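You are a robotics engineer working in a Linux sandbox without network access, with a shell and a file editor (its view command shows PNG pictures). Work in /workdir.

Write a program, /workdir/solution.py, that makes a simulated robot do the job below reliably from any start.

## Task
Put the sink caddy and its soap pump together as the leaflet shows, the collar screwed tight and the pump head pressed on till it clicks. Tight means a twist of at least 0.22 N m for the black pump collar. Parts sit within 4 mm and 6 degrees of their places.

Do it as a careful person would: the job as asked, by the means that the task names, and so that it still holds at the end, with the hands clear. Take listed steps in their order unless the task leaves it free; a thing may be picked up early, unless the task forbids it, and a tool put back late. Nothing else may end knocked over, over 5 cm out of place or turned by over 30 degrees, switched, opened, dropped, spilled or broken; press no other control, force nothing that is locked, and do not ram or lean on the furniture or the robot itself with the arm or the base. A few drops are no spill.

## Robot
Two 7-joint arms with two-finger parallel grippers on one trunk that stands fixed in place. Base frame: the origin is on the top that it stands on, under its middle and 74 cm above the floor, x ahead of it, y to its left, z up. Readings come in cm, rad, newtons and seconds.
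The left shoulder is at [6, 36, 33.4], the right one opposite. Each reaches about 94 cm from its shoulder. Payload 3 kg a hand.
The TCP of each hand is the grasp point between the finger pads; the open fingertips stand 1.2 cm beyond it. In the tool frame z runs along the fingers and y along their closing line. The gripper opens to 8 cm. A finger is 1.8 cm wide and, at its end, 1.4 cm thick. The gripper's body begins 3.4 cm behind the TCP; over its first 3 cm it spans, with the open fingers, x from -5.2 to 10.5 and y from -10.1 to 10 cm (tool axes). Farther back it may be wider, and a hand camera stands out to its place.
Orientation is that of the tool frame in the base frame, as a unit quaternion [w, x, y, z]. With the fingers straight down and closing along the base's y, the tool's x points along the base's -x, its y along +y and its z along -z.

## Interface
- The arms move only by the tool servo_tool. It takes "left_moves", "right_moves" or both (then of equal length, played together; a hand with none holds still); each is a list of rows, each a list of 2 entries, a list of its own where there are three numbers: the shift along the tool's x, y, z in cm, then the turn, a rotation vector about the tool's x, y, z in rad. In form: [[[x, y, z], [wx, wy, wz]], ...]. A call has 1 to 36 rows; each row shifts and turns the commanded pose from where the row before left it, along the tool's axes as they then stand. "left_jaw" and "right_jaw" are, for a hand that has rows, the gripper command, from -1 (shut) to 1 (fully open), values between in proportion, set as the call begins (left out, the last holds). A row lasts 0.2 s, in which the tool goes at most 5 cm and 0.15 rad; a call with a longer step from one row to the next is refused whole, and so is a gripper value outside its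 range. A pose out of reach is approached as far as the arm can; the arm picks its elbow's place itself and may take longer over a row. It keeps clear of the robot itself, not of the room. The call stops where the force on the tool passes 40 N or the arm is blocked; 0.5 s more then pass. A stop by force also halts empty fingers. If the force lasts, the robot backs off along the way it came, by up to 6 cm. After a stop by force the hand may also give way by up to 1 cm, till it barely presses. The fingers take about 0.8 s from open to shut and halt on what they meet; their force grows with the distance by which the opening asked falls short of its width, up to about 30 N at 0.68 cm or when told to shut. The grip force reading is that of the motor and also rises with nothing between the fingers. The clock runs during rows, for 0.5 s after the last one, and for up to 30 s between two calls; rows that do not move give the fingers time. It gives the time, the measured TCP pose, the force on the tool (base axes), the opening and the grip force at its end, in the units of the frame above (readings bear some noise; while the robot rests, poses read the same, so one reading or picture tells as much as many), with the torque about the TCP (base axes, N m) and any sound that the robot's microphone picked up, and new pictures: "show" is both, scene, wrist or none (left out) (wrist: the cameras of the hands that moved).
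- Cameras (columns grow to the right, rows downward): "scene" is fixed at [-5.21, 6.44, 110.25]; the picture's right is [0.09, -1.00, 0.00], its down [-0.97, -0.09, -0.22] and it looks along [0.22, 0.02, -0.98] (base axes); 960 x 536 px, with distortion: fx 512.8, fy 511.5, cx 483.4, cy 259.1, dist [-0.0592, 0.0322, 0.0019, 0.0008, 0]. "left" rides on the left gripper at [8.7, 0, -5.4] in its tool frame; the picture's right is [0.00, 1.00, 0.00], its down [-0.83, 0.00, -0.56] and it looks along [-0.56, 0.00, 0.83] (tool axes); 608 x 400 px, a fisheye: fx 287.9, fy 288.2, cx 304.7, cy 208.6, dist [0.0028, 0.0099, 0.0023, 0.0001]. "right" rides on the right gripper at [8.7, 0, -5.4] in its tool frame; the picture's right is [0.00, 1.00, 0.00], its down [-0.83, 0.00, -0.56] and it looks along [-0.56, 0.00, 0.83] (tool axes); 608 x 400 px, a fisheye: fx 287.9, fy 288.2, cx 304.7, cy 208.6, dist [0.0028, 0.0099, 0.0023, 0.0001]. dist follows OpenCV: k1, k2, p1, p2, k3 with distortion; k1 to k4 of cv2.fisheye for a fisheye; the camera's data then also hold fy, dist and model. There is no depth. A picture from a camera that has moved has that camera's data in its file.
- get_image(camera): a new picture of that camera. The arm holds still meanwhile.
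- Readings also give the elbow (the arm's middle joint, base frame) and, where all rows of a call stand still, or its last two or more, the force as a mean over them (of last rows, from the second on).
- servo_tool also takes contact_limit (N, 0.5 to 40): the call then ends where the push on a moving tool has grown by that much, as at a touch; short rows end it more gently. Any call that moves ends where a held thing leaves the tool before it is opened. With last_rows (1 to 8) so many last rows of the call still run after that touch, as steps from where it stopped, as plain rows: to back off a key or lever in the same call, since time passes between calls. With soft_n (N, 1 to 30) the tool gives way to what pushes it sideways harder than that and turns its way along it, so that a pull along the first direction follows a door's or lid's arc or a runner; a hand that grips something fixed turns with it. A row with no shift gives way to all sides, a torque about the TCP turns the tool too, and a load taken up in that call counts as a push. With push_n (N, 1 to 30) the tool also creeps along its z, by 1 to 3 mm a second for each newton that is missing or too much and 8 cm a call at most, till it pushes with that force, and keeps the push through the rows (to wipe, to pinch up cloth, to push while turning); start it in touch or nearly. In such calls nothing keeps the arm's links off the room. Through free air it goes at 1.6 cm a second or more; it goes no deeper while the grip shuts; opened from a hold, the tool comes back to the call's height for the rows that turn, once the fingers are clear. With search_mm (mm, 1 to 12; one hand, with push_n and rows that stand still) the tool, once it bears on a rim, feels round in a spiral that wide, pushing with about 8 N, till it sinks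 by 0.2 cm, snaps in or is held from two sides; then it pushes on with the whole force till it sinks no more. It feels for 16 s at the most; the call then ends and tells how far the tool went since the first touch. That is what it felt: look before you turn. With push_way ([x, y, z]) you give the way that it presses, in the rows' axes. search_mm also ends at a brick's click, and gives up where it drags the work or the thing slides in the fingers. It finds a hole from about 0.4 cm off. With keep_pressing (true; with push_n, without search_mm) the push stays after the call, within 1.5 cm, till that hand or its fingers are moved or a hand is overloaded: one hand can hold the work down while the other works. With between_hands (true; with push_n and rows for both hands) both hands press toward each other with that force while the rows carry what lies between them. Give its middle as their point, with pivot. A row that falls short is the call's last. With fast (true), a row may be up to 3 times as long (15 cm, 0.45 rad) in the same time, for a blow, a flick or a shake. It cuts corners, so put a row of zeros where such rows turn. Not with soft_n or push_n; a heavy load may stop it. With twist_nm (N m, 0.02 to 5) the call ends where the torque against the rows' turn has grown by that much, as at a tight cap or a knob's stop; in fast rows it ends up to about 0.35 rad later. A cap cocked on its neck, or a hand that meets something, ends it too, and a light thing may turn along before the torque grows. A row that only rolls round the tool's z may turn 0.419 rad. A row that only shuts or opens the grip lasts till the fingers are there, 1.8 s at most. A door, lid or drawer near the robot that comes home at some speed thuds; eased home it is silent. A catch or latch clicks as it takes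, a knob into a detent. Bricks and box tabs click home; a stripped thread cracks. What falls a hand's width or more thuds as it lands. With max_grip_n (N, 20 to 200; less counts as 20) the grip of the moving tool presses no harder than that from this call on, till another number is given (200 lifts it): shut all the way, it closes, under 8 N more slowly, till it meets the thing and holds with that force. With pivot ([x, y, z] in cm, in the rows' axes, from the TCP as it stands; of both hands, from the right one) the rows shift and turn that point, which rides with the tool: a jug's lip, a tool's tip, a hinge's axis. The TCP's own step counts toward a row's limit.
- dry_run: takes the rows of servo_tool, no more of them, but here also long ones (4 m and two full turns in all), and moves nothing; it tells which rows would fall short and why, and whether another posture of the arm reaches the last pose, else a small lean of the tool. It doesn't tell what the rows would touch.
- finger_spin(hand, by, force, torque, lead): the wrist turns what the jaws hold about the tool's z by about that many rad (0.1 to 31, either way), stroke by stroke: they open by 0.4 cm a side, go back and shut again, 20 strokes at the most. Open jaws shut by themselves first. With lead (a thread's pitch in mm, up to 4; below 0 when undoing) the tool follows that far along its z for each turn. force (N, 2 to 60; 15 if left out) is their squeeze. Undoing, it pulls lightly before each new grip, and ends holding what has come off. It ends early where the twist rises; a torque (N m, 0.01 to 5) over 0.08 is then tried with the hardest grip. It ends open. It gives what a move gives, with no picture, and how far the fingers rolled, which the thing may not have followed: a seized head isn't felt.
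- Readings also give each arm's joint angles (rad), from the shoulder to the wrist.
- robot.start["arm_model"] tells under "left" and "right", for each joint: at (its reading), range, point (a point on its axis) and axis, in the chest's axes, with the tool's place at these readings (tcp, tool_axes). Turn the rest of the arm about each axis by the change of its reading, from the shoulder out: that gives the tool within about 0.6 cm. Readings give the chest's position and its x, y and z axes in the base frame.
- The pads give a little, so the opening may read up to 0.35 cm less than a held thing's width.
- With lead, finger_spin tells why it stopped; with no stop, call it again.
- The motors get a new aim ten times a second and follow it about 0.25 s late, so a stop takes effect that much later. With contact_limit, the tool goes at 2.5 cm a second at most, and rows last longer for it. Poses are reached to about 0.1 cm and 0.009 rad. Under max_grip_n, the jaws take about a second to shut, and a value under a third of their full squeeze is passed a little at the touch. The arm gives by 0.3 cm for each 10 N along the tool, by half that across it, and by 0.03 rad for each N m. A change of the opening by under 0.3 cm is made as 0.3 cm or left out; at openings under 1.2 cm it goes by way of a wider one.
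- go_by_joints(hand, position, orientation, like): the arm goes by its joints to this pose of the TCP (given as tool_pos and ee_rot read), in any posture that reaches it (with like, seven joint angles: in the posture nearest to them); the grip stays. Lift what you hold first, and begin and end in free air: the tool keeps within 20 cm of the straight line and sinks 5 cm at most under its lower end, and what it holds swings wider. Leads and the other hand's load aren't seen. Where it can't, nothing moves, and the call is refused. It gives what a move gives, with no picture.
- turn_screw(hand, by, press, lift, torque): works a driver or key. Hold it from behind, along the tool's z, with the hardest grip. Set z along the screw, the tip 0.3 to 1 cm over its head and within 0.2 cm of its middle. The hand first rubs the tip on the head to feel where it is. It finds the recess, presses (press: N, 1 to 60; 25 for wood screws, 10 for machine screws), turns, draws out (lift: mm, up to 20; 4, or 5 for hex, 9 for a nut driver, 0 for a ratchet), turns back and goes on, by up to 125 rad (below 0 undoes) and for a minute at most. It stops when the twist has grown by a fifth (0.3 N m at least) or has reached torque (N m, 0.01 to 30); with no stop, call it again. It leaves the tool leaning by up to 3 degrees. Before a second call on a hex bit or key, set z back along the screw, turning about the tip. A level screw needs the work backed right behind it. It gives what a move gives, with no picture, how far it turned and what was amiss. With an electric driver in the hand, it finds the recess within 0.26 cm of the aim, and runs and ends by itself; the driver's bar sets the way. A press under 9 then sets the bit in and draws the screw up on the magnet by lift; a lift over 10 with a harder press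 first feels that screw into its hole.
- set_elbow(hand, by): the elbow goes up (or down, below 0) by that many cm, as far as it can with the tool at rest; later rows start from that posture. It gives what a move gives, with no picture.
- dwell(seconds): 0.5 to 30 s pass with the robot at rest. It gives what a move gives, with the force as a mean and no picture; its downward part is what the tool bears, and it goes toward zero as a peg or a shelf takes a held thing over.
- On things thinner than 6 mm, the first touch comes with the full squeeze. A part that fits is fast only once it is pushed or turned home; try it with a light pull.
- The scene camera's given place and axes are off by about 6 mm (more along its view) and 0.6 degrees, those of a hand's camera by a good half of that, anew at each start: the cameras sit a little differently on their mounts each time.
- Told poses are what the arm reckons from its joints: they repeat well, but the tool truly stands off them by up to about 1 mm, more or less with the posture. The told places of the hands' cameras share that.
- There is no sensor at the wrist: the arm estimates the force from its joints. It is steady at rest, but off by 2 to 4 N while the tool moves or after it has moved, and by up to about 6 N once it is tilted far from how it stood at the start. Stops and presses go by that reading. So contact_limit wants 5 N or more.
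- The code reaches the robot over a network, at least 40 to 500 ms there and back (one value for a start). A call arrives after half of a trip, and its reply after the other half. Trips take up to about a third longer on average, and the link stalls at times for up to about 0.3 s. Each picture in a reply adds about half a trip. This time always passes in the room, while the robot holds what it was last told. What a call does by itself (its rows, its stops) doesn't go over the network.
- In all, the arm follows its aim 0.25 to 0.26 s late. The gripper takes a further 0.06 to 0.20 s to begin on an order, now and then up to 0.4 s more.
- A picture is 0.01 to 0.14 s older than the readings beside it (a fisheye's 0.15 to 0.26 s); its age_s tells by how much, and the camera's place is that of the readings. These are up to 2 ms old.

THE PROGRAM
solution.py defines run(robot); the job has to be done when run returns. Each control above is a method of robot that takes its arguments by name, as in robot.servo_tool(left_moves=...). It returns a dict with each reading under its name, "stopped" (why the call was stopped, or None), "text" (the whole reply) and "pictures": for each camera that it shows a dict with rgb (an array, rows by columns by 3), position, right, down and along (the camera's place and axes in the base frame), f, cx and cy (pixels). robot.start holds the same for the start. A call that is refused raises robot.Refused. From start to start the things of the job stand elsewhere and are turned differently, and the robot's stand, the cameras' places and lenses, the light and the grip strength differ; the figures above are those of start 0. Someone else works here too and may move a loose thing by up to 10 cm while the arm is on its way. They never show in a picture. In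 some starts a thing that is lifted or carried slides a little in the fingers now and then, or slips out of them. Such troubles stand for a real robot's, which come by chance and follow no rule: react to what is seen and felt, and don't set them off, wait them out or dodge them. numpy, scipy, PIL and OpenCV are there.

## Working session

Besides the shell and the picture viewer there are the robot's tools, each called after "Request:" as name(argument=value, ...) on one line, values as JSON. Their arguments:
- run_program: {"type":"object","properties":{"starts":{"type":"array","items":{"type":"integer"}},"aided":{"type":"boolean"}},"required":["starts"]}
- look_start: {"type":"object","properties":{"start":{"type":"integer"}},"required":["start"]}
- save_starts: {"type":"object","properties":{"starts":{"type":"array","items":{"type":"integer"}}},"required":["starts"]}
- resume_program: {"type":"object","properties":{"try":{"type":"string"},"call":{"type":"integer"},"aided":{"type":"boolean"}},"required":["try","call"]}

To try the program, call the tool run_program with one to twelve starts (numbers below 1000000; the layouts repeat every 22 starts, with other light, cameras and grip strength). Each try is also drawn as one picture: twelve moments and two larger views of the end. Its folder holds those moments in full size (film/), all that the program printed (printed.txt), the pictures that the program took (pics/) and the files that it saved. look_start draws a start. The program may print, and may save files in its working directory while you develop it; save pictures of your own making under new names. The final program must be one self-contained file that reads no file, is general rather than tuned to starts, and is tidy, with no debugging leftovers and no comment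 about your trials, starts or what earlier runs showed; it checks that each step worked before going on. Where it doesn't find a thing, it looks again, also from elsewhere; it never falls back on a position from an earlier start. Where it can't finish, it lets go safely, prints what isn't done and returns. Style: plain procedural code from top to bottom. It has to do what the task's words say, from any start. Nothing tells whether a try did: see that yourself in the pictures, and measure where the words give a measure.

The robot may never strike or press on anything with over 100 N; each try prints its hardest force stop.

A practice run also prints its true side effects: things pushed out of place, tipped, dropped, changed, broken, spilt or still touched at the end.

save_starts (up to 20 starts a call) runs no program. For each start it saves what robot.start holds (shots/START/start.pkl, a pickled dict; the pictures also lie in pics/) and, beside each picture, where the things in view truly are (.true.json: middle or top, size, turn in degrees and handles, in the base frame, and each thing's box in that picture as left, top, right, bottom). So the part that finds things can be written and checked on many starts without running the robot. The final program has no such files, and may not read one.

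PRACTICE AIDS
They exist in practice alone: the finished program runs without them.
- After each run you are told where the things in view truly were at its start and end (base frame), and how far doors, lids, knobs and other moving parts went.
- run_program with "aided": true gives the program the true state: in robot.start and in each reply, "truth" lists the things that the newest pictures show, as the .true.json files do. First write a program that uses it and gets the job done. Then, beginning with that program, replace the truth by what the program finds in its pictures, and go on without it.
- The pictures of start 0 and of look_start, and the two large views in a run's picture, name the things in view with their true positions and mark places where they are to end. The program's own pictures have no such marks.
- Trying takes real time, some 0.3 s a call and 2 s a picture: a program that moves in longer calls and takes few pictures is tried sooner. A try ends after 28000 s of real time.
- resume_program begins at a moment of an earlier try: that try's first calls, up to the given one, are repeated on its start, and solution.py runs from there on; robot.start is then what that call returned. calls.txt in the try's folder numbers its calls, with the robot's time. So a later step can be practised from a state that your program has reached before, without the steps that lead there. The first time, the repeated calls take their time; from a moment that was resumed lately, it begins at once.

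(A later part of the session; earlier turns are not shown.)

```bash
cd /workdir && cat src/90_steps.py dev/harness.py dev/main.py dev/build.py dev/lg.sh dev/wv.py dev/dry.py
```

```text
# ---------------------------------------------------------------- the steps

def come_down(tools, gap, skip):
    """Bring a hand, open by gap, down to one of these poses; the hand is returned."""
    chains = np.stack([shift(Z * 6) @ tools, tools], axis=1)
    costs = np.where(hand_room(tools, gap, obstacles(skip)) > 0.1, 0.0, np.inf)
    ways = {hand: best_chain(hand, chains, costs, obstacles()) for hand in HANDS}
    hand = min(HANDS, key=lambda hand: ways[hand].cost + 0.05 * np.linalg.norm((tool_now(hand) - tools[0])[:3, 3]))
    if not np.isfinite(ways[hand].cost):
        raise Trouble(f'no hand gets at the {skip[0]}')
    make_way(hand, ways[hand].joints)
    travel(hand, ways[hand].chain[0], ways[hand].joints[0])
    set_jaws(hand, gap)
    glide(hand, [ways[hand].chain[1]], 0.6, contact_limit=9)
    return hand


def push_back(thing, distance):
    """Push the grid or the stone toward the posts with the outside of an open finger."""
    base = world.things['base'].pose
    points = moved(inverse(base) @ thing.pose, thing.shape.cloud)
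    middle = moved(inverse(base), middle_of(thing))
    face, tip = middle[0] - np.ptp(thing.shape.cloud[:, 0]) / 2, 2.7 if thing.kind == 'grid' else 3.9
    start = min(points[:, 0].min(), face) - 0.5
    hand = come_down(np.array([base @ shift(start - 5.34, middle[1], tip + 1.2) @ fingers_down(yaw * DEG) for yaw in (90, 270)]), 8, [thing.name])
    before = world.aims[hand]
    stop = servo(hand, [shift(base[:3, 0] * (face + distance - start)) @ before], 0.1, contact_limit=6)
    note('pushed', thing.name, distance, stop, force_now(hand))  # DEV
    thing.pose = shift(base[:3, 0] * distance) @ thing.pose
    servo(hand, [before], 0.5)
    glide(hand, [shift(Z * 6) @ before])


def tighten_collar():
    """Screw the collar down till the twist rises; one that binds before it is down is undone a little first."""
    collar = world.things['collar']
    for attempt in range(4):
        place = place_of('collar')
        lowest = place[2, 3] + 2.65
        spot = [*collar.pose[:2, 3] * 0.5 + place[:2, 3] * 0.5, max(collar.pose[2, 3] + 2.3, lowest)]
        hand = come_down(np.array([shift(spot) @ fingers_down(yaw * DEG) for yaw in range(0, 360, 30)]), 5.5, ['collar'])
        park(OTHER[hand])
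        tight = False
        for by in [-3.0] * (attempt > 0 and collar.pose[2, 3] > place[2, 3] + 0.35) + [6.3] * 6:
            take_in(world.robot.finger_spin(hand=hand, by=by, force=20, torque=0.3, lead=3.0 * np.sign(by)))
            world.aims[hand] = tool_now(hand)
            note('spin', tool_now(hand)[:3, 3], gap_now(hand), dev_text())  # DEV
            tight = by > 0 and 'rose to the torque' in world.reply['text']
            if tight:
                break
            if tool_now(hand)[2, 3] < lowest:
                servo(hand, [shift(Z * (lowest - tool_now(hand)[2, 3])) @ tool_now(hand)])
        set_jaws(hand, 6)
        glide(hand, [shift(Z * BACK_OFF) @ tool_now(hand)])
        offset, angle = fit_at_place('collar', (0, 0.45, 0.9))
        if tight and abs(offset[2]) < 0.3 and angle < 6 * DEG:
            return
        if np.linalg.norm(offset) > 1.6:
            break
    raise Trouble('the collar does not go tight')


def finish_head():
    """Press the head till it has clicked, and turn its spout to the front."""
    head = world.things['head']
    for _ in range(5):
        offset, _ = misfit(head)
        twist = turn_of(place_of('head') @ inverse(head.pose))[2]
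        spot = moved(place_of('head'), Z * offset[2])
        if 'snap' not in world.heard and offset[2] > 0.15:
            hand = come_down(np.array([shift(spot + Z * 4.1) @ fingers_down(yaw * DEG) for yaw in range(0, 360, 45)]), 0, ['head'])
            servo(hand, [shift(-Z * 2.2) @ world.aims[hand]], 0.1, contact_limit=28)
            note('pressed', world.reply['stopped'], force_now(hand), world.heard)  # DEV
        elif abs(twist) > 3.5 * DEG:
            yaw = turn_of(head.pose)[2]
            hand = come_down(np.array([shift(spot + Z * 1.8) @ fingers_down(yaw + side) for side in (0, np.pi)]), 4.2, ['head'])
            set_jaws(hand, 0)
            servo(hand, [turn_about(spot, Z * twist) @ world.aims[hand]], still=2)
            set_jaws(hand, 4.2)
        else:
            return
        glide(hand, [shift(Z * BACK_OFF) @ tool_now(hand)])
        if np.linalg.norm(fit_at_place('head', (0, 0.8))[0]) > 1.3:
            break
    raise Trouble('the head does not sit right')


def went_through(thing, gate):
    """Feed the rail's tip into a post's hole; False if it pushes the post instead."""
    seat, post = seat_of('rail'), world.things[gate.targets[0]]
    free = slide(thing, seat, gate.depth - 0.9)
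    views, before, fits = [take_view(OTHER[thing.hand])], post.pose, []
    for push in (0, 0.45, 0.9):
        post.pose = turn_about(before[:3, 3] + Z, np.cross(Z, seat.way) * push / 10.6) @ before
        adjust([post], views, [loosen(post, 'pose', moved(post.pose, Z * D['oz']), [0.1, 0.1, 0.02, 0.02, 0.02, 0.002])], (3, 2, 1.5))
        fits.append((edge_support(post, views)[0], (moved(post.pose, Z * D['oz']) - moved(before, Z * D['oz'])) @ seat.way))
    dev_fit('through', [post], views, None, np.array(fits).ravel())  # DEV
    post.pose = before
    return free and max(fits, key=lambda entry: entry[0])[1] < 0.6


def set_in(thing):
    """Take the held thing to its seat and let it go there."""
    hand, name = thing.hand, thing.name
    postures = bring(thing, seat_of)
    for gate in gates_of(name):
        for attempt in range(3):
            line_up(thing, seat_of, gate, postures)
            seat = seat_of(name)
            earlies = np.arange(0, seat.early + 0.01, 0.1)
            tools = [shift(-seat.way * early) @ onto(thing, seat.pose) for early in earlies]
            early = earlies[np.argmax(np.minimum(hand_room(tools, min(8, thing.width + 1), around(hand)), 0.08))]
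            world.heard = ''
            if went_through(thing, gate) if name == 'rail' else slide(thing, seat, 0.8 if name == 'head' else early):
                break
        else:
            servo(hand, [shift(-seat.way * (seat.depth + 2)) @ onto(thing, seat.pose)], 0.5)
            raise Trouble(f'the {name} does not go in')
    if name == 'rail':
        slide(thing, seat, 0)
    if name == 'head':
        servo(hand, [shift(-Z * 0.55) @ onto(thing, seat.pose)], 0.08, contact_limit=22)
        note('pressed', world.reply['stopped'], force_now(hand), world.heard, pose_of(thing)[:3, 3] - seat.pose[:3, 3])  # DEV
        servo(hand, [onto(thing, seat.pose) if 'snap' in world.heard else tool_now(hand)], 0.2)
    let_go(thing)


def spare_seats(thing):
    """Seats on a free patch of the table, for each way in which the thing can rest."""
    spots = world.origin + square(36, 2)
    spots = spots[on_table(spots)]
    room = np.minimum(obstacles([thing.name]).query(spots + Z * 0.5)[0], np.hypot(spots[:, 0] + 1, spots[:, 1]) - 8)
    spot = spots[np.argmax(np.minimum(room, thing.shape.radius + 7) - 0.15 * np.linalg.norm(spots - world.origin + X * 14, axis=1))]
    return [make_seat(shift(Z * 0.1) @ settle(thing, shift(spot) @ turn(Z * yaw * DEG) @ lying @ shift(-thing.shape.weight)), 0, early=0.4)
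            for lying, _ in ways_to_rest(thing) for yaw in (0, 90, 180, 270)]


def set_aside(thing):
    """Set the thing down on the table, so that it can be taken from there to its seat."""
    for seat in spare_seats(thing):
        later = variant(thing, hand=None, pose=seat.pose)
        if thing.hand:
            chains, costs = place_options(thing, grip_of(thing), seat, make_scene([thing.name]))
            plan = np.isfinite(best_chain(thing.hand, chains, costs, around(thing.hand)).cost)
        else:
            plan = plan_move(thing, seat, hands_for(middle_of(thing)))
        if plan and plan_move(later, seat_of(thing.name), setting_hands(thing.name)):
            note('aside', thing.name, seat.pose[:3, 3], seat.pose[:3, 2])  # DEV
            if not thing.hand:
                pick(thing, plan)
            bring(thing, lambda _: seat)
            servo(thing.hand, [onto(thing, seat.pose)], 0.3, contact_limit=7)
            thing.belief = 0.0
            return let_go(thing)
    raise Trouble(f'there is no way to grip the {thing.name}')


def install(name):
    """Fetch the thing and put it in its place, trying again after every trouble."""
    for attempt in range(10):
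        thing = world.things[name]
        try:
            if thing.hand is None:
                thing = find(name) if thing.belief < 0.25 else thing
                plan = plan_move(thing, seat_of(name), setting_hands(name))
                note('plan', name, plan and (plan.hand, round(plan.cost, 1), plan.grip.pose[:3, 3], plan.grip.pose[:3, 2], plan.pick.joints[0]))  # DEV
                if plan is None:
                    set_aside(thing)
                    continue
                pick(thing, plan)
            elif thing.awkward:
                set_aside(thing)
                continue
            set_in(thing)
        except Trouble as trouble:
            print(f'{name}: {trouble}')
            note('TROUBLE', name, trouble)  # DEV
            recover()
        thing = world.things[name]
        if thing.hand is None and np.linalg.norm((middle_of(thing) - moved(place_of(name), thing.shape.middle))[:2]) < 3 and in_place(name):
            return
    raise Trouble(f'the {name} does not get into its place')


def build():
    for name in PUMP + CADDY:
        if name not in world.built:
            dev_mark(name)  # DEV
            install(name)
            if name == 'collar':
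                tighten_collar()
            if name == 'head':
                finish_head()
            world.built.append(name)


def clear_hands():
    """Set down whatever is still held, and take both hands away from the work."""
    for hand in sorted(HANDS, key=lambda hand: tool_now(hand)[2, 3]):
        for _ in range(3):
            try:
                for thing in held_by(hand):
                    servo(hand, [shift(-Z * tool_now(hand)[2, 3]) @ world.aims[hand]], 0.4, contact_limit=7)
                    let_go(thing)
                park(hand)
            except Trouble:
                recover()


def run(robot):
    wake(robot)
    try:
        take_stock()
        build()
        print('The caddy and its pump are put together.')
    except Trouble as trouble:
        print(f"Giving up, as {trouble}. Not done: {', '.join(name for name in PUMP + CADDY if name not in world.built)}.")
    clear_hands()
import pickle, time, glob, os, json, traceback
np.set_printoptions(precision=2, suppress=True, linewidth=220)
DEV = Record(n=0, calls=0, t0=time.time(), truth={}, fits=0)
NAMES={'square soap bottle':'bottle','white pump barrel':'barrel','steel valve ball':'ball','pump spring':'spring','pump plunger':'plunger','square rail post':'post','steel cloth rail':'rail','slatted drip grid':'grid','scouring stone':'stone','orange brush cup':'cup','wooden palm brush':'brush','black pump collar':'collar','steel pump head':'head','caddy leaflet':'leaflet','blue pump board':'pump board','blue caddy board':'caddy board','green caddy base':'base'}
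def note(*a):
    a=[round(float(x),2) if isinstance(x,(float,np.floating)) else x for x in a]
    print('[%d t%.0f r%.0f]'%(DEV.calls,world.reply['t'],time.time()-DEV.t0),*a,file=open('log.txt','a'))
def dev_text():
    import re
    t=world.reply['text'];return ' | '.join(l for l in t.split('\n') if not re.match(r'(left_|right_|chest|t:|truth)',l))[:500]
class Spy:
    def __init__(s,robot): s.r=robot;s.Refused=robot.Refused;s.start=robot.start
    def __getattr__(s,k):
        f=getattr(s.r,k)
        def call(**kw):
            try: r=f(**kw)
            except s.Refused as e:
                note('REFUSED',k,str(e)[:100],kw.get('hand'),joints_now(kw.get('hand','left')),np.array(kw.get('like',[0])));raise
            DEV.calls+=1
            if r.get('truth'):
                new=truth_list(r['truth'])
                for n,t in new.items():
                    old=DEV.truth.get(n)
                    if old and n[:4]!='post' and n!=getattr(DEV,'step',0) and np.abs(np.subtract(old['centre'],t['centre'])).max()>0.45: note('MOVED',n,old['centre'],t['centre'],t['tilt'])
                DEV.truth.update(new)
            if r.get('stopped') and 'contact_limit' not in kw: note('STOP',k,r['stopped'][:150])
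            if 'leant' in r.get('text',''): note('LEANT',[l for l in r['text'].split('\n') if 'leant' in l])
            for key in r:
                if 'heard' in key and r[key]: note('SOUND',k,r[key])
            return r
        return call
def truth_list(truth):
    out={}
    for t in truth:
        n=NAMES.get(t['name'])
        if n=='post': n='post 2' if 'post 1' in out else 'post 1'
        if n: out[n]=t
    return out
def tr(*names):
    return ' '.join('%s=%s y%s t%s'%(n,DEV.truth[n]['centre'],DEV.truth[n]['yaw'],DEV.truth[n]['tilt']) for n in names if n in DEV.truth)
def truth_things(truth):
    out={}
    for n,t in truth.items():
        th=make_thing(n,np.eye(4))
        R=turn(Z*(t['yaw']+90)*DEG)
        if t['tilt']>60 and n!='ball': R=turn(Z*(t['yaw']+90)*DEG)@turn(-Y*np.pi/2)
        th.pose=shift(t['centre'])@R@shift(-th.shape.middle)
        out[n]=th
    return out
def slim(view):
    v=Record(**vars(view));v.image=np.clip(v.image,0,255).astype(np.uint8);v.slopes=v.colours=v.wide=None;return v
def things_state():
    return {n:{k:v for k,v in vars(t).items() if k not in('shape','rough')} for n,t in world.things.items()}
def dev_view(view):
    view.id=DEV.calls
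    pickle.dump(dict(view=slim(view),things=things_state(),mounts=world.mounts,truth=dict(DEV.truth)),open('w%04d.pkl'%DEV.calls,'wb'))
def dev_fit(tag,things,views,point=None,*extra,size=4.5):
    ims=[]
    for view in views[-3:]:
        c=moved(parent_pose(things[0],view)@things[0].pose,things[0].shape.middle) if point is None else point
        r=things[0].shape.radius+1 if point is None else size
        uv=project(view,c);h=int(np.clip(r/np.linalg.norm(camera_pose(view)[:3,3]-c)*290,24,199))
        x,y=np.clip(uv-h,0,[608-2*h,400-2*h]).astype(int);im=view.image[y:y+2*h,x:x+2*h].astype(np.float32);sc=400/(2*h)
        im=cv2.resize((np.clip(im/np.percentile(im,99.5),0,1)**0.8*255).astype(np.uint8),(400,400),interpolation=cv2.INTER_CUBIC)
        for t in things:
            s=outline(t,view,with_neighbours(things))
            if len(s[0]):
                for u,v in (project(view,moved(parent_pose(t,view)@t.pose,s[0]))-[x,y]+0.5)*sc-0.5: cv2.circle(im,(int(u*4),int(v*4)),4,(255,0,255) if t is things[0] else (0,255,255),-1,cv2.LINE_AA,2)
        ims.append(im[::-1,::-1])
    im=np.ascontiguousarray(np.hstack(ims));cv2.putText(im,'%d %s %s'%(DEV.calls,tag,things[0].name),(4,16),0,0.55,(255,255,0),2)
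    cv2.imwrite('f%04d_%s.jpg'%(DEV.calls,tag),im[...,::-1])
    note(tag,*['%s %s s%.2f'%(t.name,moved(pose_of(t),t.shape.middle),edge_support(t,views,things)[0])+(' lean%s'%(pose_of(t)[:2,2]/DEG)) for t in things],*extra,'TRUE',tr(*[t.name for t in things]))
def dev_mark(tag):
    DEV.step=tag
    w={k:v for k,v in vars(world).items() if k not in('robot','things','reply')}
    pickle.dump(dict(w=w,things=things_state(),reply={k:v for k,v in world.reply.items() if k!='pictures'},calls=DEV.calls,truth=DEV.truth,tag=tag),open('ck_%04d.pkl'%DEV.calls,'wb'))
    note('=== MARK',tag)
def dev_restore(file):
    c=pickle.load(open(file,'rb'));vars(world).update(c['w']);world.reply=c['reply'];DEV.calls=c['calls'];DEV.truth=c['truth']
    world.things={}
    for n,d in c['things'].items():
        world.things[n]=make_thing(n,d['pose']);vars(world.things[n]).update(d)
    return c['tag']
def dev_resume(robot):
    """True if this is a resumed try (state comes from /workdir/resume.txt)."""
    if 'arm_model' in robot.start and robot.start.get('t',0)==0: return None
    tag=dev_restore(open('/workdir/resume.txt').read().strip());world.robot=robot
    note('resumed',tag,robot.start.get('t'),world.reply['t'])
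    return tag
def truth_world():
    T=truth_things(DEV.truth)
    if 'pump board' not in T: T['pump board']=make_thing('pump board',T['barrel'].pose@shift(-8.5,7.2,-0.8))
    if 'caddy board' not in T: T['caddy board']=make_thing('caddy board',T['post 1'].pose@turn(-Z*np.pi/2)@shift(-9.5,-6.2,-1.0))
    if 'base' not in T:
        m=(T['pump board'].pose[:3,3]+T['caddy board'].pose[:3,3])/2-[2.8,0,0]
        T['base']=make_thing('base',shift(29 if m[0]<31.5 else 34,round((m[1]-0.8)/5)*5+0.8,0))
    world.things=T;b=T['base'].pose[:3,3];world.origin=b*[1,1,0]
def one_thread():
    import ctypes
    cv2.setNumThreads(1)
        lib=ctypes.CDLL(l)
        for n in ('openblas_set_num_threads','scipy_openblas_set_num_threads64_','scipy_openblas_set_num_threads','openblas_set_num_threads64_'):
            if hasattr(lib,n): getattr(lib,n)(1)
try: one_thread()
except Exception: pass
_run,_take_stock,_wake=run,take_stock,wake
def wake(robot):
    DEV.resumed=dev_resume(robot)
    if not DEV.resumed:
        _wake(robot);DEV.truth=truth_list(robot.start.get('truth') or [])
def take_stock():
    if not DEV.resumed: _take_stock()
def run(robot):
    try: _run(Spy(robot))
    except Exception: note(traceback.format_exc());print(traceback.format_exc()[-500:])
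    note('END cpu %.0f'%time.process_time());print('t %.0f cpu %.0f calls %d'%(world.reply['t'],time.process_time(),DEV.calls))
import glob,sys,re
fs=sorted(glob.glob('/workdir/src/[0-9]*.py'))
s=''.join(open(f).read().rstrip('\n')+'\n\n\n' for f in fs)
if sys.argv[1:]==['--final']:
    s=''.join(l for l in s.splitlines(True) if not l.rstrip().endswith('# DEV'))
else:
    for e in (sys.argv[1:] or ['/workdir/dev/harness.py','/workdir/dev/main.py']): s+='\n\n'+open(e).read()
open('/workdir/solution.py','w').write(s.rstrip('\n')+'\n')
#!/bin/bash
# lg.sh DIR [pattern] : compact log
grep -a -E "${2:-.}" /workdir/runs/$1/log.txt | sed -E 's/array|np.float64//g; s/ +/ /g; s/\[ /[/g; s/ \]/]/g; s/ r[0-9]+\]/]/; s/, /,/g' | cut -c1-${3:-230}
import sys,pickle,glob,numpy as np,cv2
from types import SimpleNamespace
# wv.py dir cols scale files(ids)   wrist views / fit pictures of a run -> /tmp/a.png
d=sys.argv[1];cols=int(sys.argv[2]);sc=float(sys.argv[3]);ims=[]
for a in sys.argv[4:]:
    if a[0]=='f':
        for f in sorted(glob.glob(f'{d}/f{int(a[1:]):04d}*.jpg')): ims.append(cv2.resize(cv2.imread(f),None,fx=sc,fy=sc,interpolation=cv2.INTER_AREA))
        continue
    im=pickle.load(open(f'{d}/w{int(a):04d}.pkl','rb'))['view'].image[::-1,::-1].astype(np.float32)
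    im=cv2.resize((np.clip(im/np.percentile(im,99.5),0,1)**0.8*255).astype(np.uint8),None,fx=sc,fy=sc,interpolation=cv2.INTER_CUBIC)[...,::-1].copy()
    cv2.putText(im,a,(4,16),0,0.6,(0,255,255),2);ims.append(im)
H=max(i.shape[0] for i in ims);W=max(i.shape[1] for i in ims)
out=np.zeros((H*((len(ims)+cols-1)//cols),W*cols,3),np.uint8)
for k,i in enumerate(ims): out[k//cols*H:k//cols*H+i.shape[0],k%cols*W:k%cols*W+i.shape[1]]=i
cv2.imwrite('/tmp/a.png',out)
# offline: whole flow on the kinematic fake with perception stubbed; usage dry.py start [first step]
import os,sys;os.makedirs('/tmp/fk',exist_ok=True);os.chdir('/tmp/fk')
exec(compile(open('/workdir/solution.py').read(),'solution.py','exec'));exec(open('/workdir/dev/fake.py').read())
def go(s,first=None):
    global search,pick
    d='/workdir/runs/015_start%d'%s;st=pickle.load(open(d+'/start.pkl','rb'));truth=pickle.load(open(d+'/truth.pkl','rb'))
    f=Fake(st);G=globals();open('log.txt','w')
    TT=truth_things(truth)
    def search(name,*a,**k):
        t=variant(TT[name],belief=0.7)
        if name not in FURNITURE+('barrel','post 1','post 2','rail'): t.pose=settle(t,t.pose)
        return t
    def pick(thing,plan): f.grab=plan.grip.width;G['_pick'](thing,plan);f.grab=None
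    def fs(**k): f.r['text']='rose to the torque';return f.r
    f.finger_spin=fs;f.r['text']=''
    def gi(camera):
        if camera=='scene': return dict(pictures={camera:st['pictures']['scene']})
        return Fake.get_image(f,camera)
    f.get_image=gi
    def ma(t,*a): t.pose=TT['leaflet'].pose;return .7
    G.update(dev_fit=lambda *a,**k:None,dev_view=lambda *a:None,adjust=lambda *a:None,belief=lambda *a:.7,edge_support=lambda *a:(.7,500),match_at=ma,find_hole=lambda *a:0,
             stroke_share=lambda t,v,o,b:1-np.linalg.norm(o,axis=1),dev_mark=lambda t:note('MARK',t))
    t0=time.time();run(f);print(s,'legs',f.legs,'%.0fs'%(time.time()-t0))
    os.system(r"grep -a 'TROUBLE\|REFUSED\|aside\|no glance\|glide missed' log.txt | cut -c1-200 | head -8; cp log.txt log%d.txt"%s)
_pick=pick
for s in sys.argv[1:]: go(int(s))
```

```bash
cd /workdir && dev/lg.sh 017_start22 'MARK|TROUBLE|glide missed|plan|END|REFUSED|STOP|no glance' 420 | tail -32
```

```text
[260 t761] glide missed left None [-0.1 -0.4 -0.54] [-0.06 -0. -0.21] [-1.44 0.32 1.03 2.85 2.64 -0.43 0.77] left hand out of reach,approached as far as the arm can: row 1 (row 1: the arm would meet the robot's body; short by 0.3 cm and 0.105 rad) | left joints allow a turn about the tool's z of: [0.175,0.0]
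[261 t762] glide missed left None [-0.1 -0.39 -0.54] [-0.06 -0. -0.21] [-1.44 0.32 1.03 2.85 2.64 -0.43 0.77] left hand out of reach,approached as far as the arm can: row 1 (row 1: the arm would meet the robot's body; short by 0.3 cm and 0.105 rad) | left joints allow a turn about the tool's z of: [0.175,0.0]
[261 t762] TROUBLE head the left hand did not arrive (out of reach)
[263 t763] plan head None
[266 t796] glide missed left None [0.04 0.08 3.47] [0. 0. 0.01] [-1.42 0.34 1.07 2.86 2.57 -0.44 0.81] left hand out of reach,approached as far as the arm can: row 2 (row 2: the arm would meet the robot's body; short by 0.5 cm and 0.0 rad) | left joints allow a turn about the tool's z of: [0.0,0.0]
[267 t796] glide missed left None [0.03 0.09 3.48] [0. 0. 0.01] [-1.42 0.34 1.07 2.86 2.57 -0.44 0.81] left hand out of reach,approached as far as the arm can: row 1 (row 1: the arm would meet the robot's body; short by 0.7 cm and 0.0 rad) | left joints allow a turn about the tool's z of: [0.0,0.0]
[267 t796] TROUBLE head the left hand did not arrive (out of reach)
[269 t798] plan head None
[272 t830] glide missed left None [0.01 0.07 3.58] [-0. 0. -0.] [-1.42 0.34 1.08 2.86 2.57 -0.45 0.8] left hand out of reach,approached as far as the arm can: row 2 (row 2: the arm would meet the robot's body; short by 0.6 cm and 0.0 rad) | left joints allow a turn about the tool's z of: [0.0,0.0]
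[273 t831] glide missed left None [-0.03 0.06 3.49] [-0. 0. -0.01] [-1.42 0.34 1.07 2.86 2.56 -0.44 0.81] left hand out of reach,approached as far as the arm can: row 1 (row 1: the arm would meet the robot's body; short by 0.6 cm and 0.0 rad) | left joints allow a turn about the tool's z of: [0.0,0.0]
[273 t831] TROUBLE head the left hand did not arrive (out of reach)
[275 t833] plan head None
[275 t833] REFUSED go_by_joints it found no way there; nothing moved left [-1.42 0.34 1.07 2.86 2.56 -0.44 0.81] [-1.74 0.36 1.27 2.87 2.6 -0.46 0.97]
[276 t864] REFUSED go_by_joints it found no way there; nothing moved left [-1.19 0.24 0.72 2.83 2.87 -0.41 0.48] [-1.74 0.36 1.27 2.87 2.6 -0.46 0.97]
[277 t865] REFUSED go_by_joints it found no way there; nothing moved left [-1.19 0.24 0.72 2.82 2.87 -0.41 0.48] [-1.74 0.36 1.27 2.87 2.6 -0.46 0.97]
[278 t866] REFUSED go_by_joints it found no way there; nothing moved left [-1.26 0.25 0.8 2.83 2.83 -0.41 0.53] [-1.74 0.36 1.27 2.87 2.6 -0.46 0.97]
[282 t871] glide missed left None [-0.17 -0.13 4.49] [-0.01 -0.01 -0.02] [-1.48 0.24 0.94 2.83 2.87 -0.42 0.6] left hand out of reach,approached as far as the arm can: row 1 (row 1: the arm would meet the robot's body; short by 0.7 cm and 0.0 rad) | left joints allow a turn about the tool's z of: [0.873,-0.349]
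[283 t872] glide missed left None [-0.17 -0.13 4.49] [-0.01 -0.01 -0.02] [-1.48 0.24 0.94 2.83 2.86 -0.42 0.6] left hand out of reach,approached as far as the arm can: row 1 (row 1: the arm would meet the robot's body; short by 0.8 cm and 0.0 rad) | left joints allow a turn about the tool's z of: [0.873,-0.349]
[283 t872] TROUBLE head the left hand did not arrive (out of reach)
[285 t873] plan head None
[288 t906] glide missed left None [0.03 -0.12 3.37] [0. 0.01 0.] [-1.42 0.35 1.07 2.86 2.56 -0.45 0.8] left hand out of reach,approached as far as the arm can: row 2 (row 2: the arm would meet the robot's body; short by 0.4 cm and 0.0 rad) | left joints allow a turn about the tool's z of: [0.0,0.0]
[289 t906] glide missed left None [0.03 -0.12 3.39] [0. 0.01 0.] [-1.42 0.35 1.07 2.86 2.56 -0.45 0.8] left hand out of reach,approached as far as the arm can: row 1 (row 1: the arm would meet the robot's body; short by 0.7 cm and 0.0 rad) | left joints allow a turn about the tool's z of: [0.0,0.0]
[289 t906] TROUBLE head the left hand did not arrive (out of reach)
[291 t908] plan head None
[291 t908] REFUSED go_by_joints it found no way there; nothing moved left [-1.42 0.35 1.07 2.86 2.56 -0.45 0.8] [-1.74 0.36 1.26 2.87 2.6 -0.47 0.95]
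[292 t939] REFUSED go_by_joints it found no way there; nothing moved left [-1.48 0.34 1.08 2.85 2.61 -0.45 0.79] [-1.74 0.36 1.26 2.87 2.6 -0.47 0.95]
[293 t940] REFUSED go_by_joints it found no way there; nothing moved left [-1.49 0.33 1.08 2.85 2.63 -0.44 0.8] [-1.74 0.36 1.26 2.87 2.6 -0.47 0.95]
[294 t941] REFUSED go_by_joints it found no way there; nothing moved left [-1.49 0.33 1.08 2.85 2.63 -0.44 0.8] [-1.74 0.36 1.26 2.87 2.6 -0.47 0.95]
[296 t944] glide missed left None [-0.04 -0.2 -0.33] [-0.02 0. -0.09] [-1.57 0.32 1.09 2.85 2.68 -0.45 0.77] left hand out of reach,approached as far as the arm can: row 2 (row 2: the arm would meet the robot's body; short by 0.3 cm and 0.07 rad) | left joints allow a turn about the tool's z of: [0.349,0.0]
[297 t944] glide missed left None [-0.06 -0.21 -0.32] [-0.02 0. -0.09] [-1.57 0.32 1.1 2.85 2.68 -0.45 0.77] left hand out of reach,approached as far as the arm can: row 1 (row 1: the arm would meet the robot's body; short by 0.4 cm and 0.105 rad) | left joints allow a turn about the tool's z of: [0.349,0.0]
[297 t944] TROUBLE head the left hand did not arrive (out of reach)
[303 t956] END cpu 626
```

```bash
cd /workdir && dev/lg.sh 017_start30 '.' 200 | grep -v ' watch ' | head -70
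```

```text
[3 t4] try base [34. 11. 2.4] 0.86 [34.22 10.84 1.2] 1
[3 t4] search base 0.86 [34.22 10.84 1.2] 0.03 TRUE base=[34.0,10.8,1.2] y-90.0 t0
[39 t63] try base [29.32 15.84 2.4] 0.5 [33.41 10.81 1.25] 4
[39 t63] search base 0.5 [33.41 10.81 1.25] 0.5 TRUE base=[34.0,10.8,1.2] y-90.0 t0
[39 t63] try pump board [39.82 37.34 0.8] 0.45 [36.37 39.93 2.43] 4
[39 t63] search pump board 0.45 [36.37 39.93 2.43] 0.15 TRUE pump board=[36.8,39.8,2.5] y-90.0 t0
[39 t63] try caddy board [29.82 -20.16 0.8] 0.27 [32.96 -18.68 1.43] 4
[39 t63] try caddy board [48.32 -16.66 0.8] 0.27 [42.29 -18.58 1.46] 4
[39 t63] search caddy board 0.27 [32.96 -18.68 1.43] 0.17 TRUE caddy board=[36.8,-18.2,1.4] y-90.0 t0
[39 t63] plates ('pump board',([36.92,39.77,2.46]),(0.7),'pump board=[36.8,39.8,2.5] y-90.0 t0') ('caddy board',([33.41,-18.23,1.45]),(0.41),'caddy board=[36.8,-18.2,1.4] y-90.0 t0') ('base',([34. ,10
[39 t63] leaflet True [65.63 -0.46 13.22] ((0.627852004245906),(2297.3115317103375)) leaflet=[64.9,-0.1,13.3] y-90.0 t0
[39 t63] guess barrel 0.6 [45.44 32.6 6.75] 4
[39 t63] search barrel 0.6 [45.44 32.6 6.75] 0.04 TRUE barrel=[45.3,32.6,6.7] y-90.0 t0
[39 t63] hole [-88.29 -43.8]
[39 t63] guess post 1 0.0 [42.67 -12.14 7.49] 4
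[39 t63] hole [-183.9 -182.65]
[39 t63] guess post 1 0.06 [43.81 -18.79 7.27] 4
[39 t63] hole [37.44 9.66 46.53 30.82]
[39 t63] hole [31.74 9.83 36.85 33.07]
[39 t63] try post 1 [23.42 -10.72 1.8] 0.2 [27.31 -7.1 1.45] 4
[39 t63] hole [-186.63 -206.22 -193.14 -186.32]
[39 t63] hole [-179.61 -194.5 -190.29 -179.73]
[39 t63] try post 1 [38.92 -19.72 1.8] 0.2 [39.21 -24.09 1.5] 4
[39 t63] hole [-109.94 -135.13 -110.04 -123.63]
[39 t63] try post 1 [51.42 -21.22 1.] 0.2 [52.26 -24.77 1.09] 4
[39 t63] hole [-59.97 -82.37 -65.66 -67.39]
[39 t63] hole [-139.45 -151.25 -129.98 -139.38]
[39 t63] try post 1 [60.42 -36.72 1.] 0.2 [63.69 -32.82 0.69] 4
[39 t63] search post 1 0.2 [27.31 -7.1 1.45] 84.6 TRUE post 1=[46.3,-12.0,7.5] y0.0 t0
[39 t63] hole [-88.29 -43.8]
[39 t63] guess post 2 0.0 [42.67 -12.14 7.49] 4
[39 t63] hole [-183.9 -182.65]
[39 t63] guess post 2 0.06 [43.81 -18.79 7.27] 4
[39 t63] hole [-1.3 -33.16 -0.98 -3.49]
[39 t63] hole [-14.16 -52.9 -60.03 -69.82]
[39 t63] try post 2 [23.92 -11.22 1.8] 0.16 [20.51 -11.92 1.46] 4
[39 t63] hole [-186.63 -206.22 -193.14 -186.32]
[39 t63] hole [-179.61 -194.5 -190.29 -179.73]
[39 t63] try post 2 [38.92 -19.72 1.8] 0.16 [39.21 -24.09 1.5] 4
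[39 t63] hole [-109.94 -135.13 -110.04 -123.63]
[39 t63] try post 2 [51.42 -21.22 1.] 0.16 [52.26 -24.77 1.09] 4
[39 t63] hole [-59.97 -82.37 -65.66 -67.39]
[39 t63] hole [-139.45 -151.25 -129.98 -139.38]
[39 t63] try post 2 [60.42 -36.72 1.] 0.16 [63.69 -32.82 0.69] 4
[39 t63] search post 2 0.16 [20.51 -11.92 1.46] 90.4 TRUE post 2=[46.3,-18.4,7.5] y0.0 t0
[39 t63] guess rail 0.35 [32.06 -26.17 2.71] 4
[39 t63] guess rail 0.35 [31.56 -26.16 2.71] 4
[39 t63] try rail [16.92 -26.22 0.7] 0.35 [22.75 -22.7 1.45] 4
[39 t63] try rail [51.92 -17.72 0.7] 0.35 [51.72 -16.76 0.68] 4
[39 t63] try rail [32.92 -29.72 0.7] 0.37 [35.15 -26.49 1.49] 4
[39 t63] try rail [56.42 13.78 0.7] 0.37 [56.3 14.76 0.68] 4
[39 t63] try rail [11.92 -0.22 0.7] 0.37 [5.95 -6.86 0.67] 4
[39 t63] try rail [41.92 13.78 0.7] 0.37 [39.52 13.4 1.2] 4
[39 t63] search rail 0.37 [35.15 -26.49 1.49] 88.2 TRUE rail=[35.2,-26.3,2.7] y-90.0 t90
[39 t63] try cup [38.42 -9.72 3.3] 0.59 [38.26 -9.57 3.13] 4
[39 t63] search cup 0.59 [38.26 -9.57 3.13] 0.23 TRUE cup=[38.2,-9.5,2.9] y138.0 t0
[39 t63] try grid [23.92 -12.22 2.] 0.0 [23.92 -12.22 1.46] 4
[39 t63] try grid [38.92 -19.72 2.] 0.19 [39.64 -18.19 1.46] 4
[39 t63] try grid [50.42 -20.72 1.2] 0.19 [48.61 -17.94 1.22] 4
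[39 t63] try grid [59.92 -36.72 1.2] 0.19 [59.92 -36.72 0.66] 4
[39 t63] try grid [37.92 -37.72 1.2] 0.19 [37.92 -37.72 0.66] 4
[39 t63] search grid 0.19 [39.64 -18.19 1.46] 179.99 TRUE grid=[23.9,-10.3,1.5] y101.0 t0
[39 t63] try brush [24.42 -10.72 4.3] 0.21 [25.14 -10.56 3.12] 4
[39 t63] try brush [47.92 -19.72 3.5] 0.21 [51.83 -21.35 2.32] 4
[39 t63] try brush [46.92 -12.22 4.3] 0.21 [46.83 -13.62 2.79] 4
[39 t63] try brush [38.92 -19.22 4.3] 0.46 [37.88 -18.32 4.38] 4
[39 t63] search brush 0.46 [37.88 -18.32 4.38] 0.07 TRUE brush=[37.8,-18.3,4.5] y105.0 t0
[39 t63] try stone [17.42 -24.72 2.] 0.53 [17.77 -25.32 1.74] 4
[39 t63] search stone 0.53 [17.77 -25.32 1.74] 9.16 TRUE stone=[17.6,-25.4,1.3] y-171.0 t0
[39 t63] try collar [26.43 36.77 2.6] 0.55 [26.22 36.07 2.21] 4
```

```bash
cd /workdir && for s in 22 23 27 30; do echo == $s; grep -a -E 'MARK|END' runs/017_start$s/log.txt | cut -c1-60 | tr '\n' ';'; echo; ls runs/017_start$s/pics | grep -c png; done; head -50 runs/017_start22/calls.txt | cut -c1-150 | tail -12; nproc; free -m
```

```text
== 22
[39 t66 r313] === MARK bottle;[63 t134 r496] === MARK barrel;[93 t183 r644] === MARK ball;[120 t234 r797] === MARK spring;[150 t322 r1078] === MARK plunger;[178 t369 r1226] === MARK collar;[224 t572 r1892] === MARK head;[303 t956 r2965] END cpu 626;
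87
== 23
[39 t84 r325] === MARK bottle;[67 t175 r556] === MARK barrel;[93 t237 r742] === MARK ball;[126 t320 r971] === MARK spring;[159 t415 r1243] === MARK plunger;[184 t467 r1406] === MARK collar;[442 t1358 r4741] === MARK head;[527 t1634 r5155] END cpu 484;
146
== 27
[39 t71 r366] === MARK bottle;[64 t142 r557] === MARK barrel;[88 t197 r709] === MARK ball;[169 t414 r1275] END cpu 281;
60
== 30
[154 t431 r1272] END cpu 323;
67
39 65.7 s go_by_joints
40 98.1 s go_by_joints
41 99.3 s servo_tool
42 99.4 s get_image
43 102.1 s servo_tool
44 102.2 s get_image
45 104.7 s servo_tool
46 106.3 s servo_tool
47 107.9 s servo_tool
48 108.0 s get_image
49 111.1 s go_by_joints
50 112.7 s go_by_joints
2
               total        used        free      shared  buff/cache   available
Mem:            3984         324        3489          13         392        3659
Swap:              0           0           0
```

```bash
cd /workdir && dev/lg.sh 017_start23 '.' 210 | sed -n '/MARK collar/,/MARK head/p' | grep -v ' watch ' | head -48
```

```text
[184 t467] === MARK collar
[184 t467] plan collar ('left',(3.2),([0.25,0. ,2.48]),([-0.5 ,0. ,-0.87]),([-0.87,-0.04,0.08,2.9 ,-0.35,0.78,-0.2]))
[187 t504] confirm collar [17.32 53.92 1.35] s0.81 lean[-0.22 -0.07] 0.61 0.71 TRUE collar=[17.3,53.8,1.4] y-15.0 t0
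[189 t508] confirm collar [17.34 53.91 1.33] s0.74 lean[-0.57 -0.33] 0.61 0.71 TRUE collar=[17.3,53.8,1.4] y-15.0 t0
[191 t513] gripped collar 3.62 3.75 [0.7 2.3 1.4]
[193 t515] in hand collar ((0.71),([-0.27,0.07,1.06]),0) ((0.63),([-0.27,0.07,1.06]),0) ((0.63),([-0.27,0.07,1.06]),0)
[196 t522] in hand collar ((0.62),([-0.27,0.07,1.06]),0) ((0.54),([-0.27,0.07,1.06]),0) ((0.42),([-0.6 ,0.05,1.16]),-5)
[196 t522] base [33.95 10.76 1.12] -0.4 0.64 0.67 1516.83 base=[34.0,10.8,1.2] y-90.0 t0
[201 t532] in hand collar ((0.64),([-0.26,0.07,1.05]),0) ((0.56),([-0.26,0.07,1.05]),0) ((0.55),([-0.25,0.07,1.04]),0)
[201 t532] both collar [32.41 20.71 18.92] s0.64 lean[-0.63 0.35] barrel [32.35 20.65 7.4] s0.44 lean[0.39 0.32] TRUE collar=[32.4,20.7,18.9] y-31.0 t0 barrel=[32.6,20.7,7.5] y-106.0 t0
[201 t532] miss collar [-0.04 -0.02 -0.62]
[203 t541] slid collar stopped in row 18 (left hand): the force on the tool changed by as much as was asked; the commanded pose now lies on the row's line,as far along as the tool got short 0.66 [1.2 1.6 0.2] [
[204 t541] MOVED plunger [32.5,20.7,14.4] [32.0,21.1,14.5] 3
[204 t558] searched None short 0.31 [1.6 -8.1 8.3] [-0.28 0.41 0.31] left joints allow a turn about the tool's z of: [3.84,-1.745] | the left tool went since the first touch: [-0.4,0.42,-0.34]
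[205 t560] glide missed left stopped in row 2 (left hand): the force on the tool changed by as much as was asked; the commanded pose now lies on the row's line,as far along as the tool got [2.38 -0.58 -4.81] [-
[205 t560] TROUBLE collar the left hand did not arrive (stopped in row 2 (left hand): the force on the tool changed by as much as was asked; the commanded pose now lies on the row's line,as far along as the too
[208 t562] in hand collar ((0.49),([-0.3 ,0.06,1.05]),0) ((0.42),([-0.32,0.06,1.06]),0) ((0.41),([-0.3 ,0.06,1.05]),0)
[210 t566] MOVED bottle [32.4,20.9,6.6] [32.1,20.2,14.9] 3
[210 t566] MOVED barrel [32.3,20.9,7.7] [32.0,20.3,16.0] 3
[210 t566] MOVED ball [32.2,21.0,9.5] [32.0,20.4,17.8] 86
[210 t566] MOVED spring [32.1,21.0,11.3] [31.9,20.5,19.6] 3
[210 t566] MOVED plunger [32.0,21.1,14.6] [31.8,20.6,22.9] 3
[211 t568] MOVED bottle [32.1,20.2,14.9] [32.4,20.7,13.8] 0
[211 t568] MOVED barrel [32.0,20.3,16.0] [32.4,20.7,14.9] 0
[211 t568] MOVED ball [32.0,20.4,17.8] [32.4,20.8,16.7] 90
[211 t568] MOVED spring [31.9,20.5,19.6] [32.4,20.7,18.5] 2
[211 t568] MOVED plunger [31.8,20.6,22.9] [32.4,20.6,21.8] 2
[212 t569] in hand collar ((0.47),([-0.33,0.06,1.06]),0) ((0.4),([-0.33,0.06,1.06]),0) ((0.39),([-0.32,0.06,1.05]),0)
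[212 t569] base [33.83 10.81 1.12] -0.12 0.29 0.37 849.7 base=[34.0,10.9,1.2] y-90.0 t0
[214 t572] MOVED bottle [32.1,20.8,13.9] [32.1,20.8,11.9] 1
[214 t572] MOVED barrel [32.1,20.8,15.0] [32.1,20.9,13.0] 1
[214 t572] MOVED ball [32.2,20.9,16.8] [32.2,20.9,14.8] 91
[214 t572] MOVED spring [32.2,20.8,18.6] [32.2,20.8,16.6] 2
[214 t572] MOVED plunger [32.2,20.6,21.9] [32.2,20.7,19.9] 2
[219 t583] in hand collar ((0.49),([-0.33,0.05,1.06]),0) ((0.41),([-0.33,0.05,1.06]),0) ((0.41),([-0.33,0.05,1.06]),0)
[219 t583] both collar [32.24 20.75 18.88] s0.49 lean[0.35 -0.63] barrel [32.18 20.71 7.4] s0.11 lean[0.39 0.32] TRUE collar=[32.2,20.7,18.9] y-76.0 t1 barrel=[32.1,20.8,13.1] y-145.0 t1
[219 t583] miss collar [-0.02 -0.03 -0.57]
[220 t583] MOVED bottle [32.1,20.8,12.0] [32.1,20.8,11.4] 1
[220 t583] MOVED barrel [32.1,20.8,13.1] [32.2,20.8,12.5] 1
[220 t583] MOVED ball [32.2,20.9,14.9] [32.2,20.9,14.3] 90
[220 t583] MOVED spring [32.2,20.8,16.6] [32.2,20.8,16.0] 2
[220 t583] MOVED plunger [32.2,20.7,19.9] [32.2,20.7,19.3] 2
[221 t586] MOVED bottle [32.1,20.8,11.4] [32.1,20.8,8.2] 1
[221 t586] MOVED barrel [32.2,20.8,12.5] [32.1,20.8,9.3] 1
[221 t586] MOVED ball [32.2,20.9,14.3] [32.2,20.9,11.1] 91
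[221 t586] MOVED spring [32.2,20.8,16.0] [32.2,20.8,12.9] 2
[221 t586] MOVED plunger [32.2,20.7,19.3] [32.2,20.7,16.2] 2
[221 t590] slid collar stopped in row 13 (left hand): the force on the tool changed by as much as was asked; the commanded pose now lies on the row's line,as far along as the tool got short 1.93 [0.8 3.1 -0.4] 
```

```bash
cd /workdir && cat dev/lib.py dev/fake.py dev/sv.py; cat /tmp/d1.py; grep -a -h "robot's body\|would meet" runs/*/log.txt runs/*/printed.txt 2>/dev/null | sed -E 's/ +/ /g' | grep -a -o -E "missed (left|right).*\] (left|right) hand" | awk '{print $2}' | sort | uniq -c;  dev/lg.sh 017_start23 'glide missed|REFUSED' 330 | tail -8
```

```text
import glob as _g
for _f in sorted(_g.glob('/workdir/src/[0-9]*.py')): exec(compile(open(_f).read(),_f,'exec'),globals())
import pickle,json,time,sys,os,glob
np.set_printoptions(precision=2,suppress=True,linewidth=200)
def load_start(s): return pickle.load(open(f'/workdir/shots/{s}/start.pkl','rb'))
# kinematic stand-in for the robot: moves exactly, no physics; for testing planners offline
class Fake:
    class Refused(Exception): pass
    def __init__(s,start):
        s.start=start;s.r={k:v for k,v in start.items() if k not in('pictures',)};s.legs=0;s.r['stopped']=None;s.grab=None
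    def put(s,hand,q):
        T=tool_poses(hand,q)[0];s.r=dict(s.r);s.r[hand+'_joint angles']=list(q);s.r[hand+'_tool_pos']=T[:3,3].tolist();s.r[hand+'_ee_rot']=np.roll(Rotation.from_matrix(T[:3,:3]).as_quat(),1).tolist()
    def go_by_joints(s,hand,position,orientation,like):
        q=np.array(s.r[hand+'_joint angles']);s.put(hand,np.array(like));s.legs+=1;s.r['t']+=0.9+1.65*np.abs(q-like).max();return s.r
    def servo_tool(s,**kw):
        for hand in HANDS:
            rows=kw.get(hand+'_moves')
            if not rows: continue
            q=np.array(s.r[hand+'_joint angles']);T=tool_poses(hand,q)[0]
            for a,b in rows: T=T@shift(a)@turn(b)
            q,ok=solve_joints(hand,T[None],q,25);s.put(hand,q[0]);s.r['t']+=0.5+0.2*len(rows)
            if hand+'_jaw' in kw:
                g=(kw[hand+'_jaw']+1)*4;s.r[hand+'_finger_gap']=g if g>0 or s.grab is None else s.grab-0.1
        return s.r
    def get_image(s,camera):
        p=dict(s.start['pictures'][camera]);T=tool_now(camera)@world.lenses[camera]
        p.update(position=T[:3,3],right=T[:3,0],down=T[:3,1],along=T[:3,2],rgb=np.full_like(p['rgb'],128));return dict(pictures={camera:p})
exec(open('/workdir/dev/data.py').read())
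def note(*a): pass
def dev_view(v): pass
def dev_fit(*a): pass
def revive(v):
    pic=dict(rgb=v.image,position=v.told[:3,3],right=v.told[:3,0],down=v.told[:3,1],along=v.told[:3,2],model='fisheye' if v.fisheye else None,dist=v.dist,f=v.focal[0],fy=v.focal[1],cx=v.centre[0],cy=v.centre[1])
    w=make_view(pic,v.hand);w.tools=v.tools;w.id=getattr(v,'id',0)
    if hasattr(v,'gaps'): w.boxes={h:hand_boxes(v.gaps[h]) for h in HANDS};w.balls={h:ball_places(h,v.joints[h])[0] for h in HANDS}
    else: w.boxes,w.balls=v.boxes,v.balls
    return w
def load15(s):
    d='/workdir/runs/015_start%d'%s
    st=pickle.load(open(d+'/start.pkl','rb'));wake(Record(start=st))
    V=[revive(pickle.load(open(f,'rb'))['view']) for f in sorted(glob.glob(d+'/w*.pkl'))]
    return st,V,pickle.load(open(d+'/truth.pkl','rb'))
def tthings(truth):
    out={}
    for n,t in truth.items():
        th=make_thing(n,np.eye(4));R=turn(Z*(t['yaw']+90)*DEG)
        if t['tilt']>60 and n!='ball': R=turn(Z*(t['yaw']+90)*DEG)@turn(-Y*np.pi/2)
        th.pose=shift(t['centre'])@R@shift(-th.shape.middle);th.truth=t;out[n]=th
    return out
S15=[22,25,26,28,32,33,35,37,38,40,41,43]
def calib15(s):
    st,V,tr=load15(s);world.things=T=tthings(tr);world.origin=T['base'].pose[:3,3]*[1,1,0]
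    big=[T[n] for n in ('base',*BOARDS)]
    loose=[loosen_thing(t,[1,1,0.03,0.001,0.001,0.03]) for t in big]+[loosen(world.mounts,h,world.lenses[h][:3,3],[0.3]*3+[0.006]*3) for h in HANDS]
    loose+=[loosen(v,'nudge',np.zeros(3),STEADY) for v in V[1:]];adjust(big,V[1:],loose,(8,5,3,2))
    return st,V,tr
exec(open('/workdir/dev/sv.py').read())
def setup(s):
    d='/workdir/runs/015_start%d'%s;st=pickle.load(open(d+'/start.pkl','rb'));truth=pickle.load(open(d+'/truth.pkl','rb'))
    wake(Record(start=st));T=world.things=tthings(truth);world.origin=T['base'].pose[:3,3]*[1,1,0];world.floor=world.lowest=0
    world.reply=dict(world.reply)
    for h in HANDS: world.reply[h+'_joint angles']=world.arms[h].rest
    for n,t in T.items():
        if n not in FURNITURE+('barrel','post 1','post 2','rail'): t.pose=settle(t,t.pose)
    return T
if __name__=='__main__':
    T=setup(22)
    for n in PUMP[:-1]: T[n].pose=place_of(n)
    th=T['head'];seat=seat_of('head');print(th.pose,seat.pose)
    there,here=make_scene([th.name],seat.on),make_scene([th.name])
    for g in grips(th):
        a,b=pick_options(th,g,here);c,d=place_options(th,g,seat,there)
        if np.isfinite(b.min()+d.min()) and g.cost<0.3: print(g.pose[:3,1],g.pose[:3,2],b,d,[(best_chain(h,a,b,here.all).cost,best_chain(h,c,d,there.all).cost) for h in HANDS])
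     20 left
     20 right
[513 t1599] glide missed right None [0.59 -1.1 1.] [0.02 -0.02 -0.07] [0.6 1.09 0.99 1.53 -0.72 1. -1.2] right hand out of reach,approached as far as the arm can: row 1 (row 1: the arm would meet the robot's body; short by 0.8 cm and 0.035 rad) | right joints allow a turn about the tool's z of: [0.349,-0.349]
[514 t1600] glide missed right None [0.59 -1.1 1.] [0.02 -0.02 -0.07] [0.6 1.09 0.99 1.53 -0.72 1. -1.2] right hand out of reach,approached as far as the arm can: row 1 (row 1: the arm would meet the robot's body; short by 0.8 cm and 0.035 rad) | right joints allow a turn about the tool's z of: [0.349,-0.349]
[516 t1602] REFUSED go_by_joints it found no way there; nothing moved right [0.6 1.09 0.99 1.53 -0.72 1. -1.2] [0.63 1.11 0.95 1.5 -0.7 0.97 -1.3]
[517 t1618] REFUSED go_by_joints it found no way there; nothing moved right [0.6 1.09 0.99 1.53 -0.72 1. -1.2] [0.63 1.11 0.95 1.5 -0.7 0.97 -1.3]
[518 t1620] REFUSED go_by_joints it found no way there; nothing moved right [0.6 1.09 0.99 1.53 -0.72 1. -1.2] [0.63 1.11 0.95 1.5 -0.7 0.97 -1.3]
[519 t1621] REFUSED go_by_joints it found no way there; nothing moved right [0.6 1.09 0.99 1.53 -0.72 1. -1.2] [0.63 1.11 0.95 1.5 -0.7 0.97 -1.3]
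[521 t1624] glide missed right None [0.59 -1.1 1.] [0.02 -0.02 -0.07] [0.6 1.09 0.99 1.53 -0.72 1. -1.2] right hand out of reach,approached as far as the arm can: row 1 (row 1: the arm would meet the robot's body; short by 0.8 cm and 0.035 rad) | right joints allow a turn about the tool's z of: [0.349,-0.349]
[522 t1625] glide missed right None [0.59 -1.1 1.] [0.02 -0.02 -0.07] [0.6 1.09 0.99 1.53 -0.72 1. -1.2] right hand out of reach,approached as far as the arm can: row 1 (row 1: the arm would meet the robot's body; short by 0.8 cm and 0.035 rad) | right joints allow a turn about the tool's z of: [0.349,-0.349]
```

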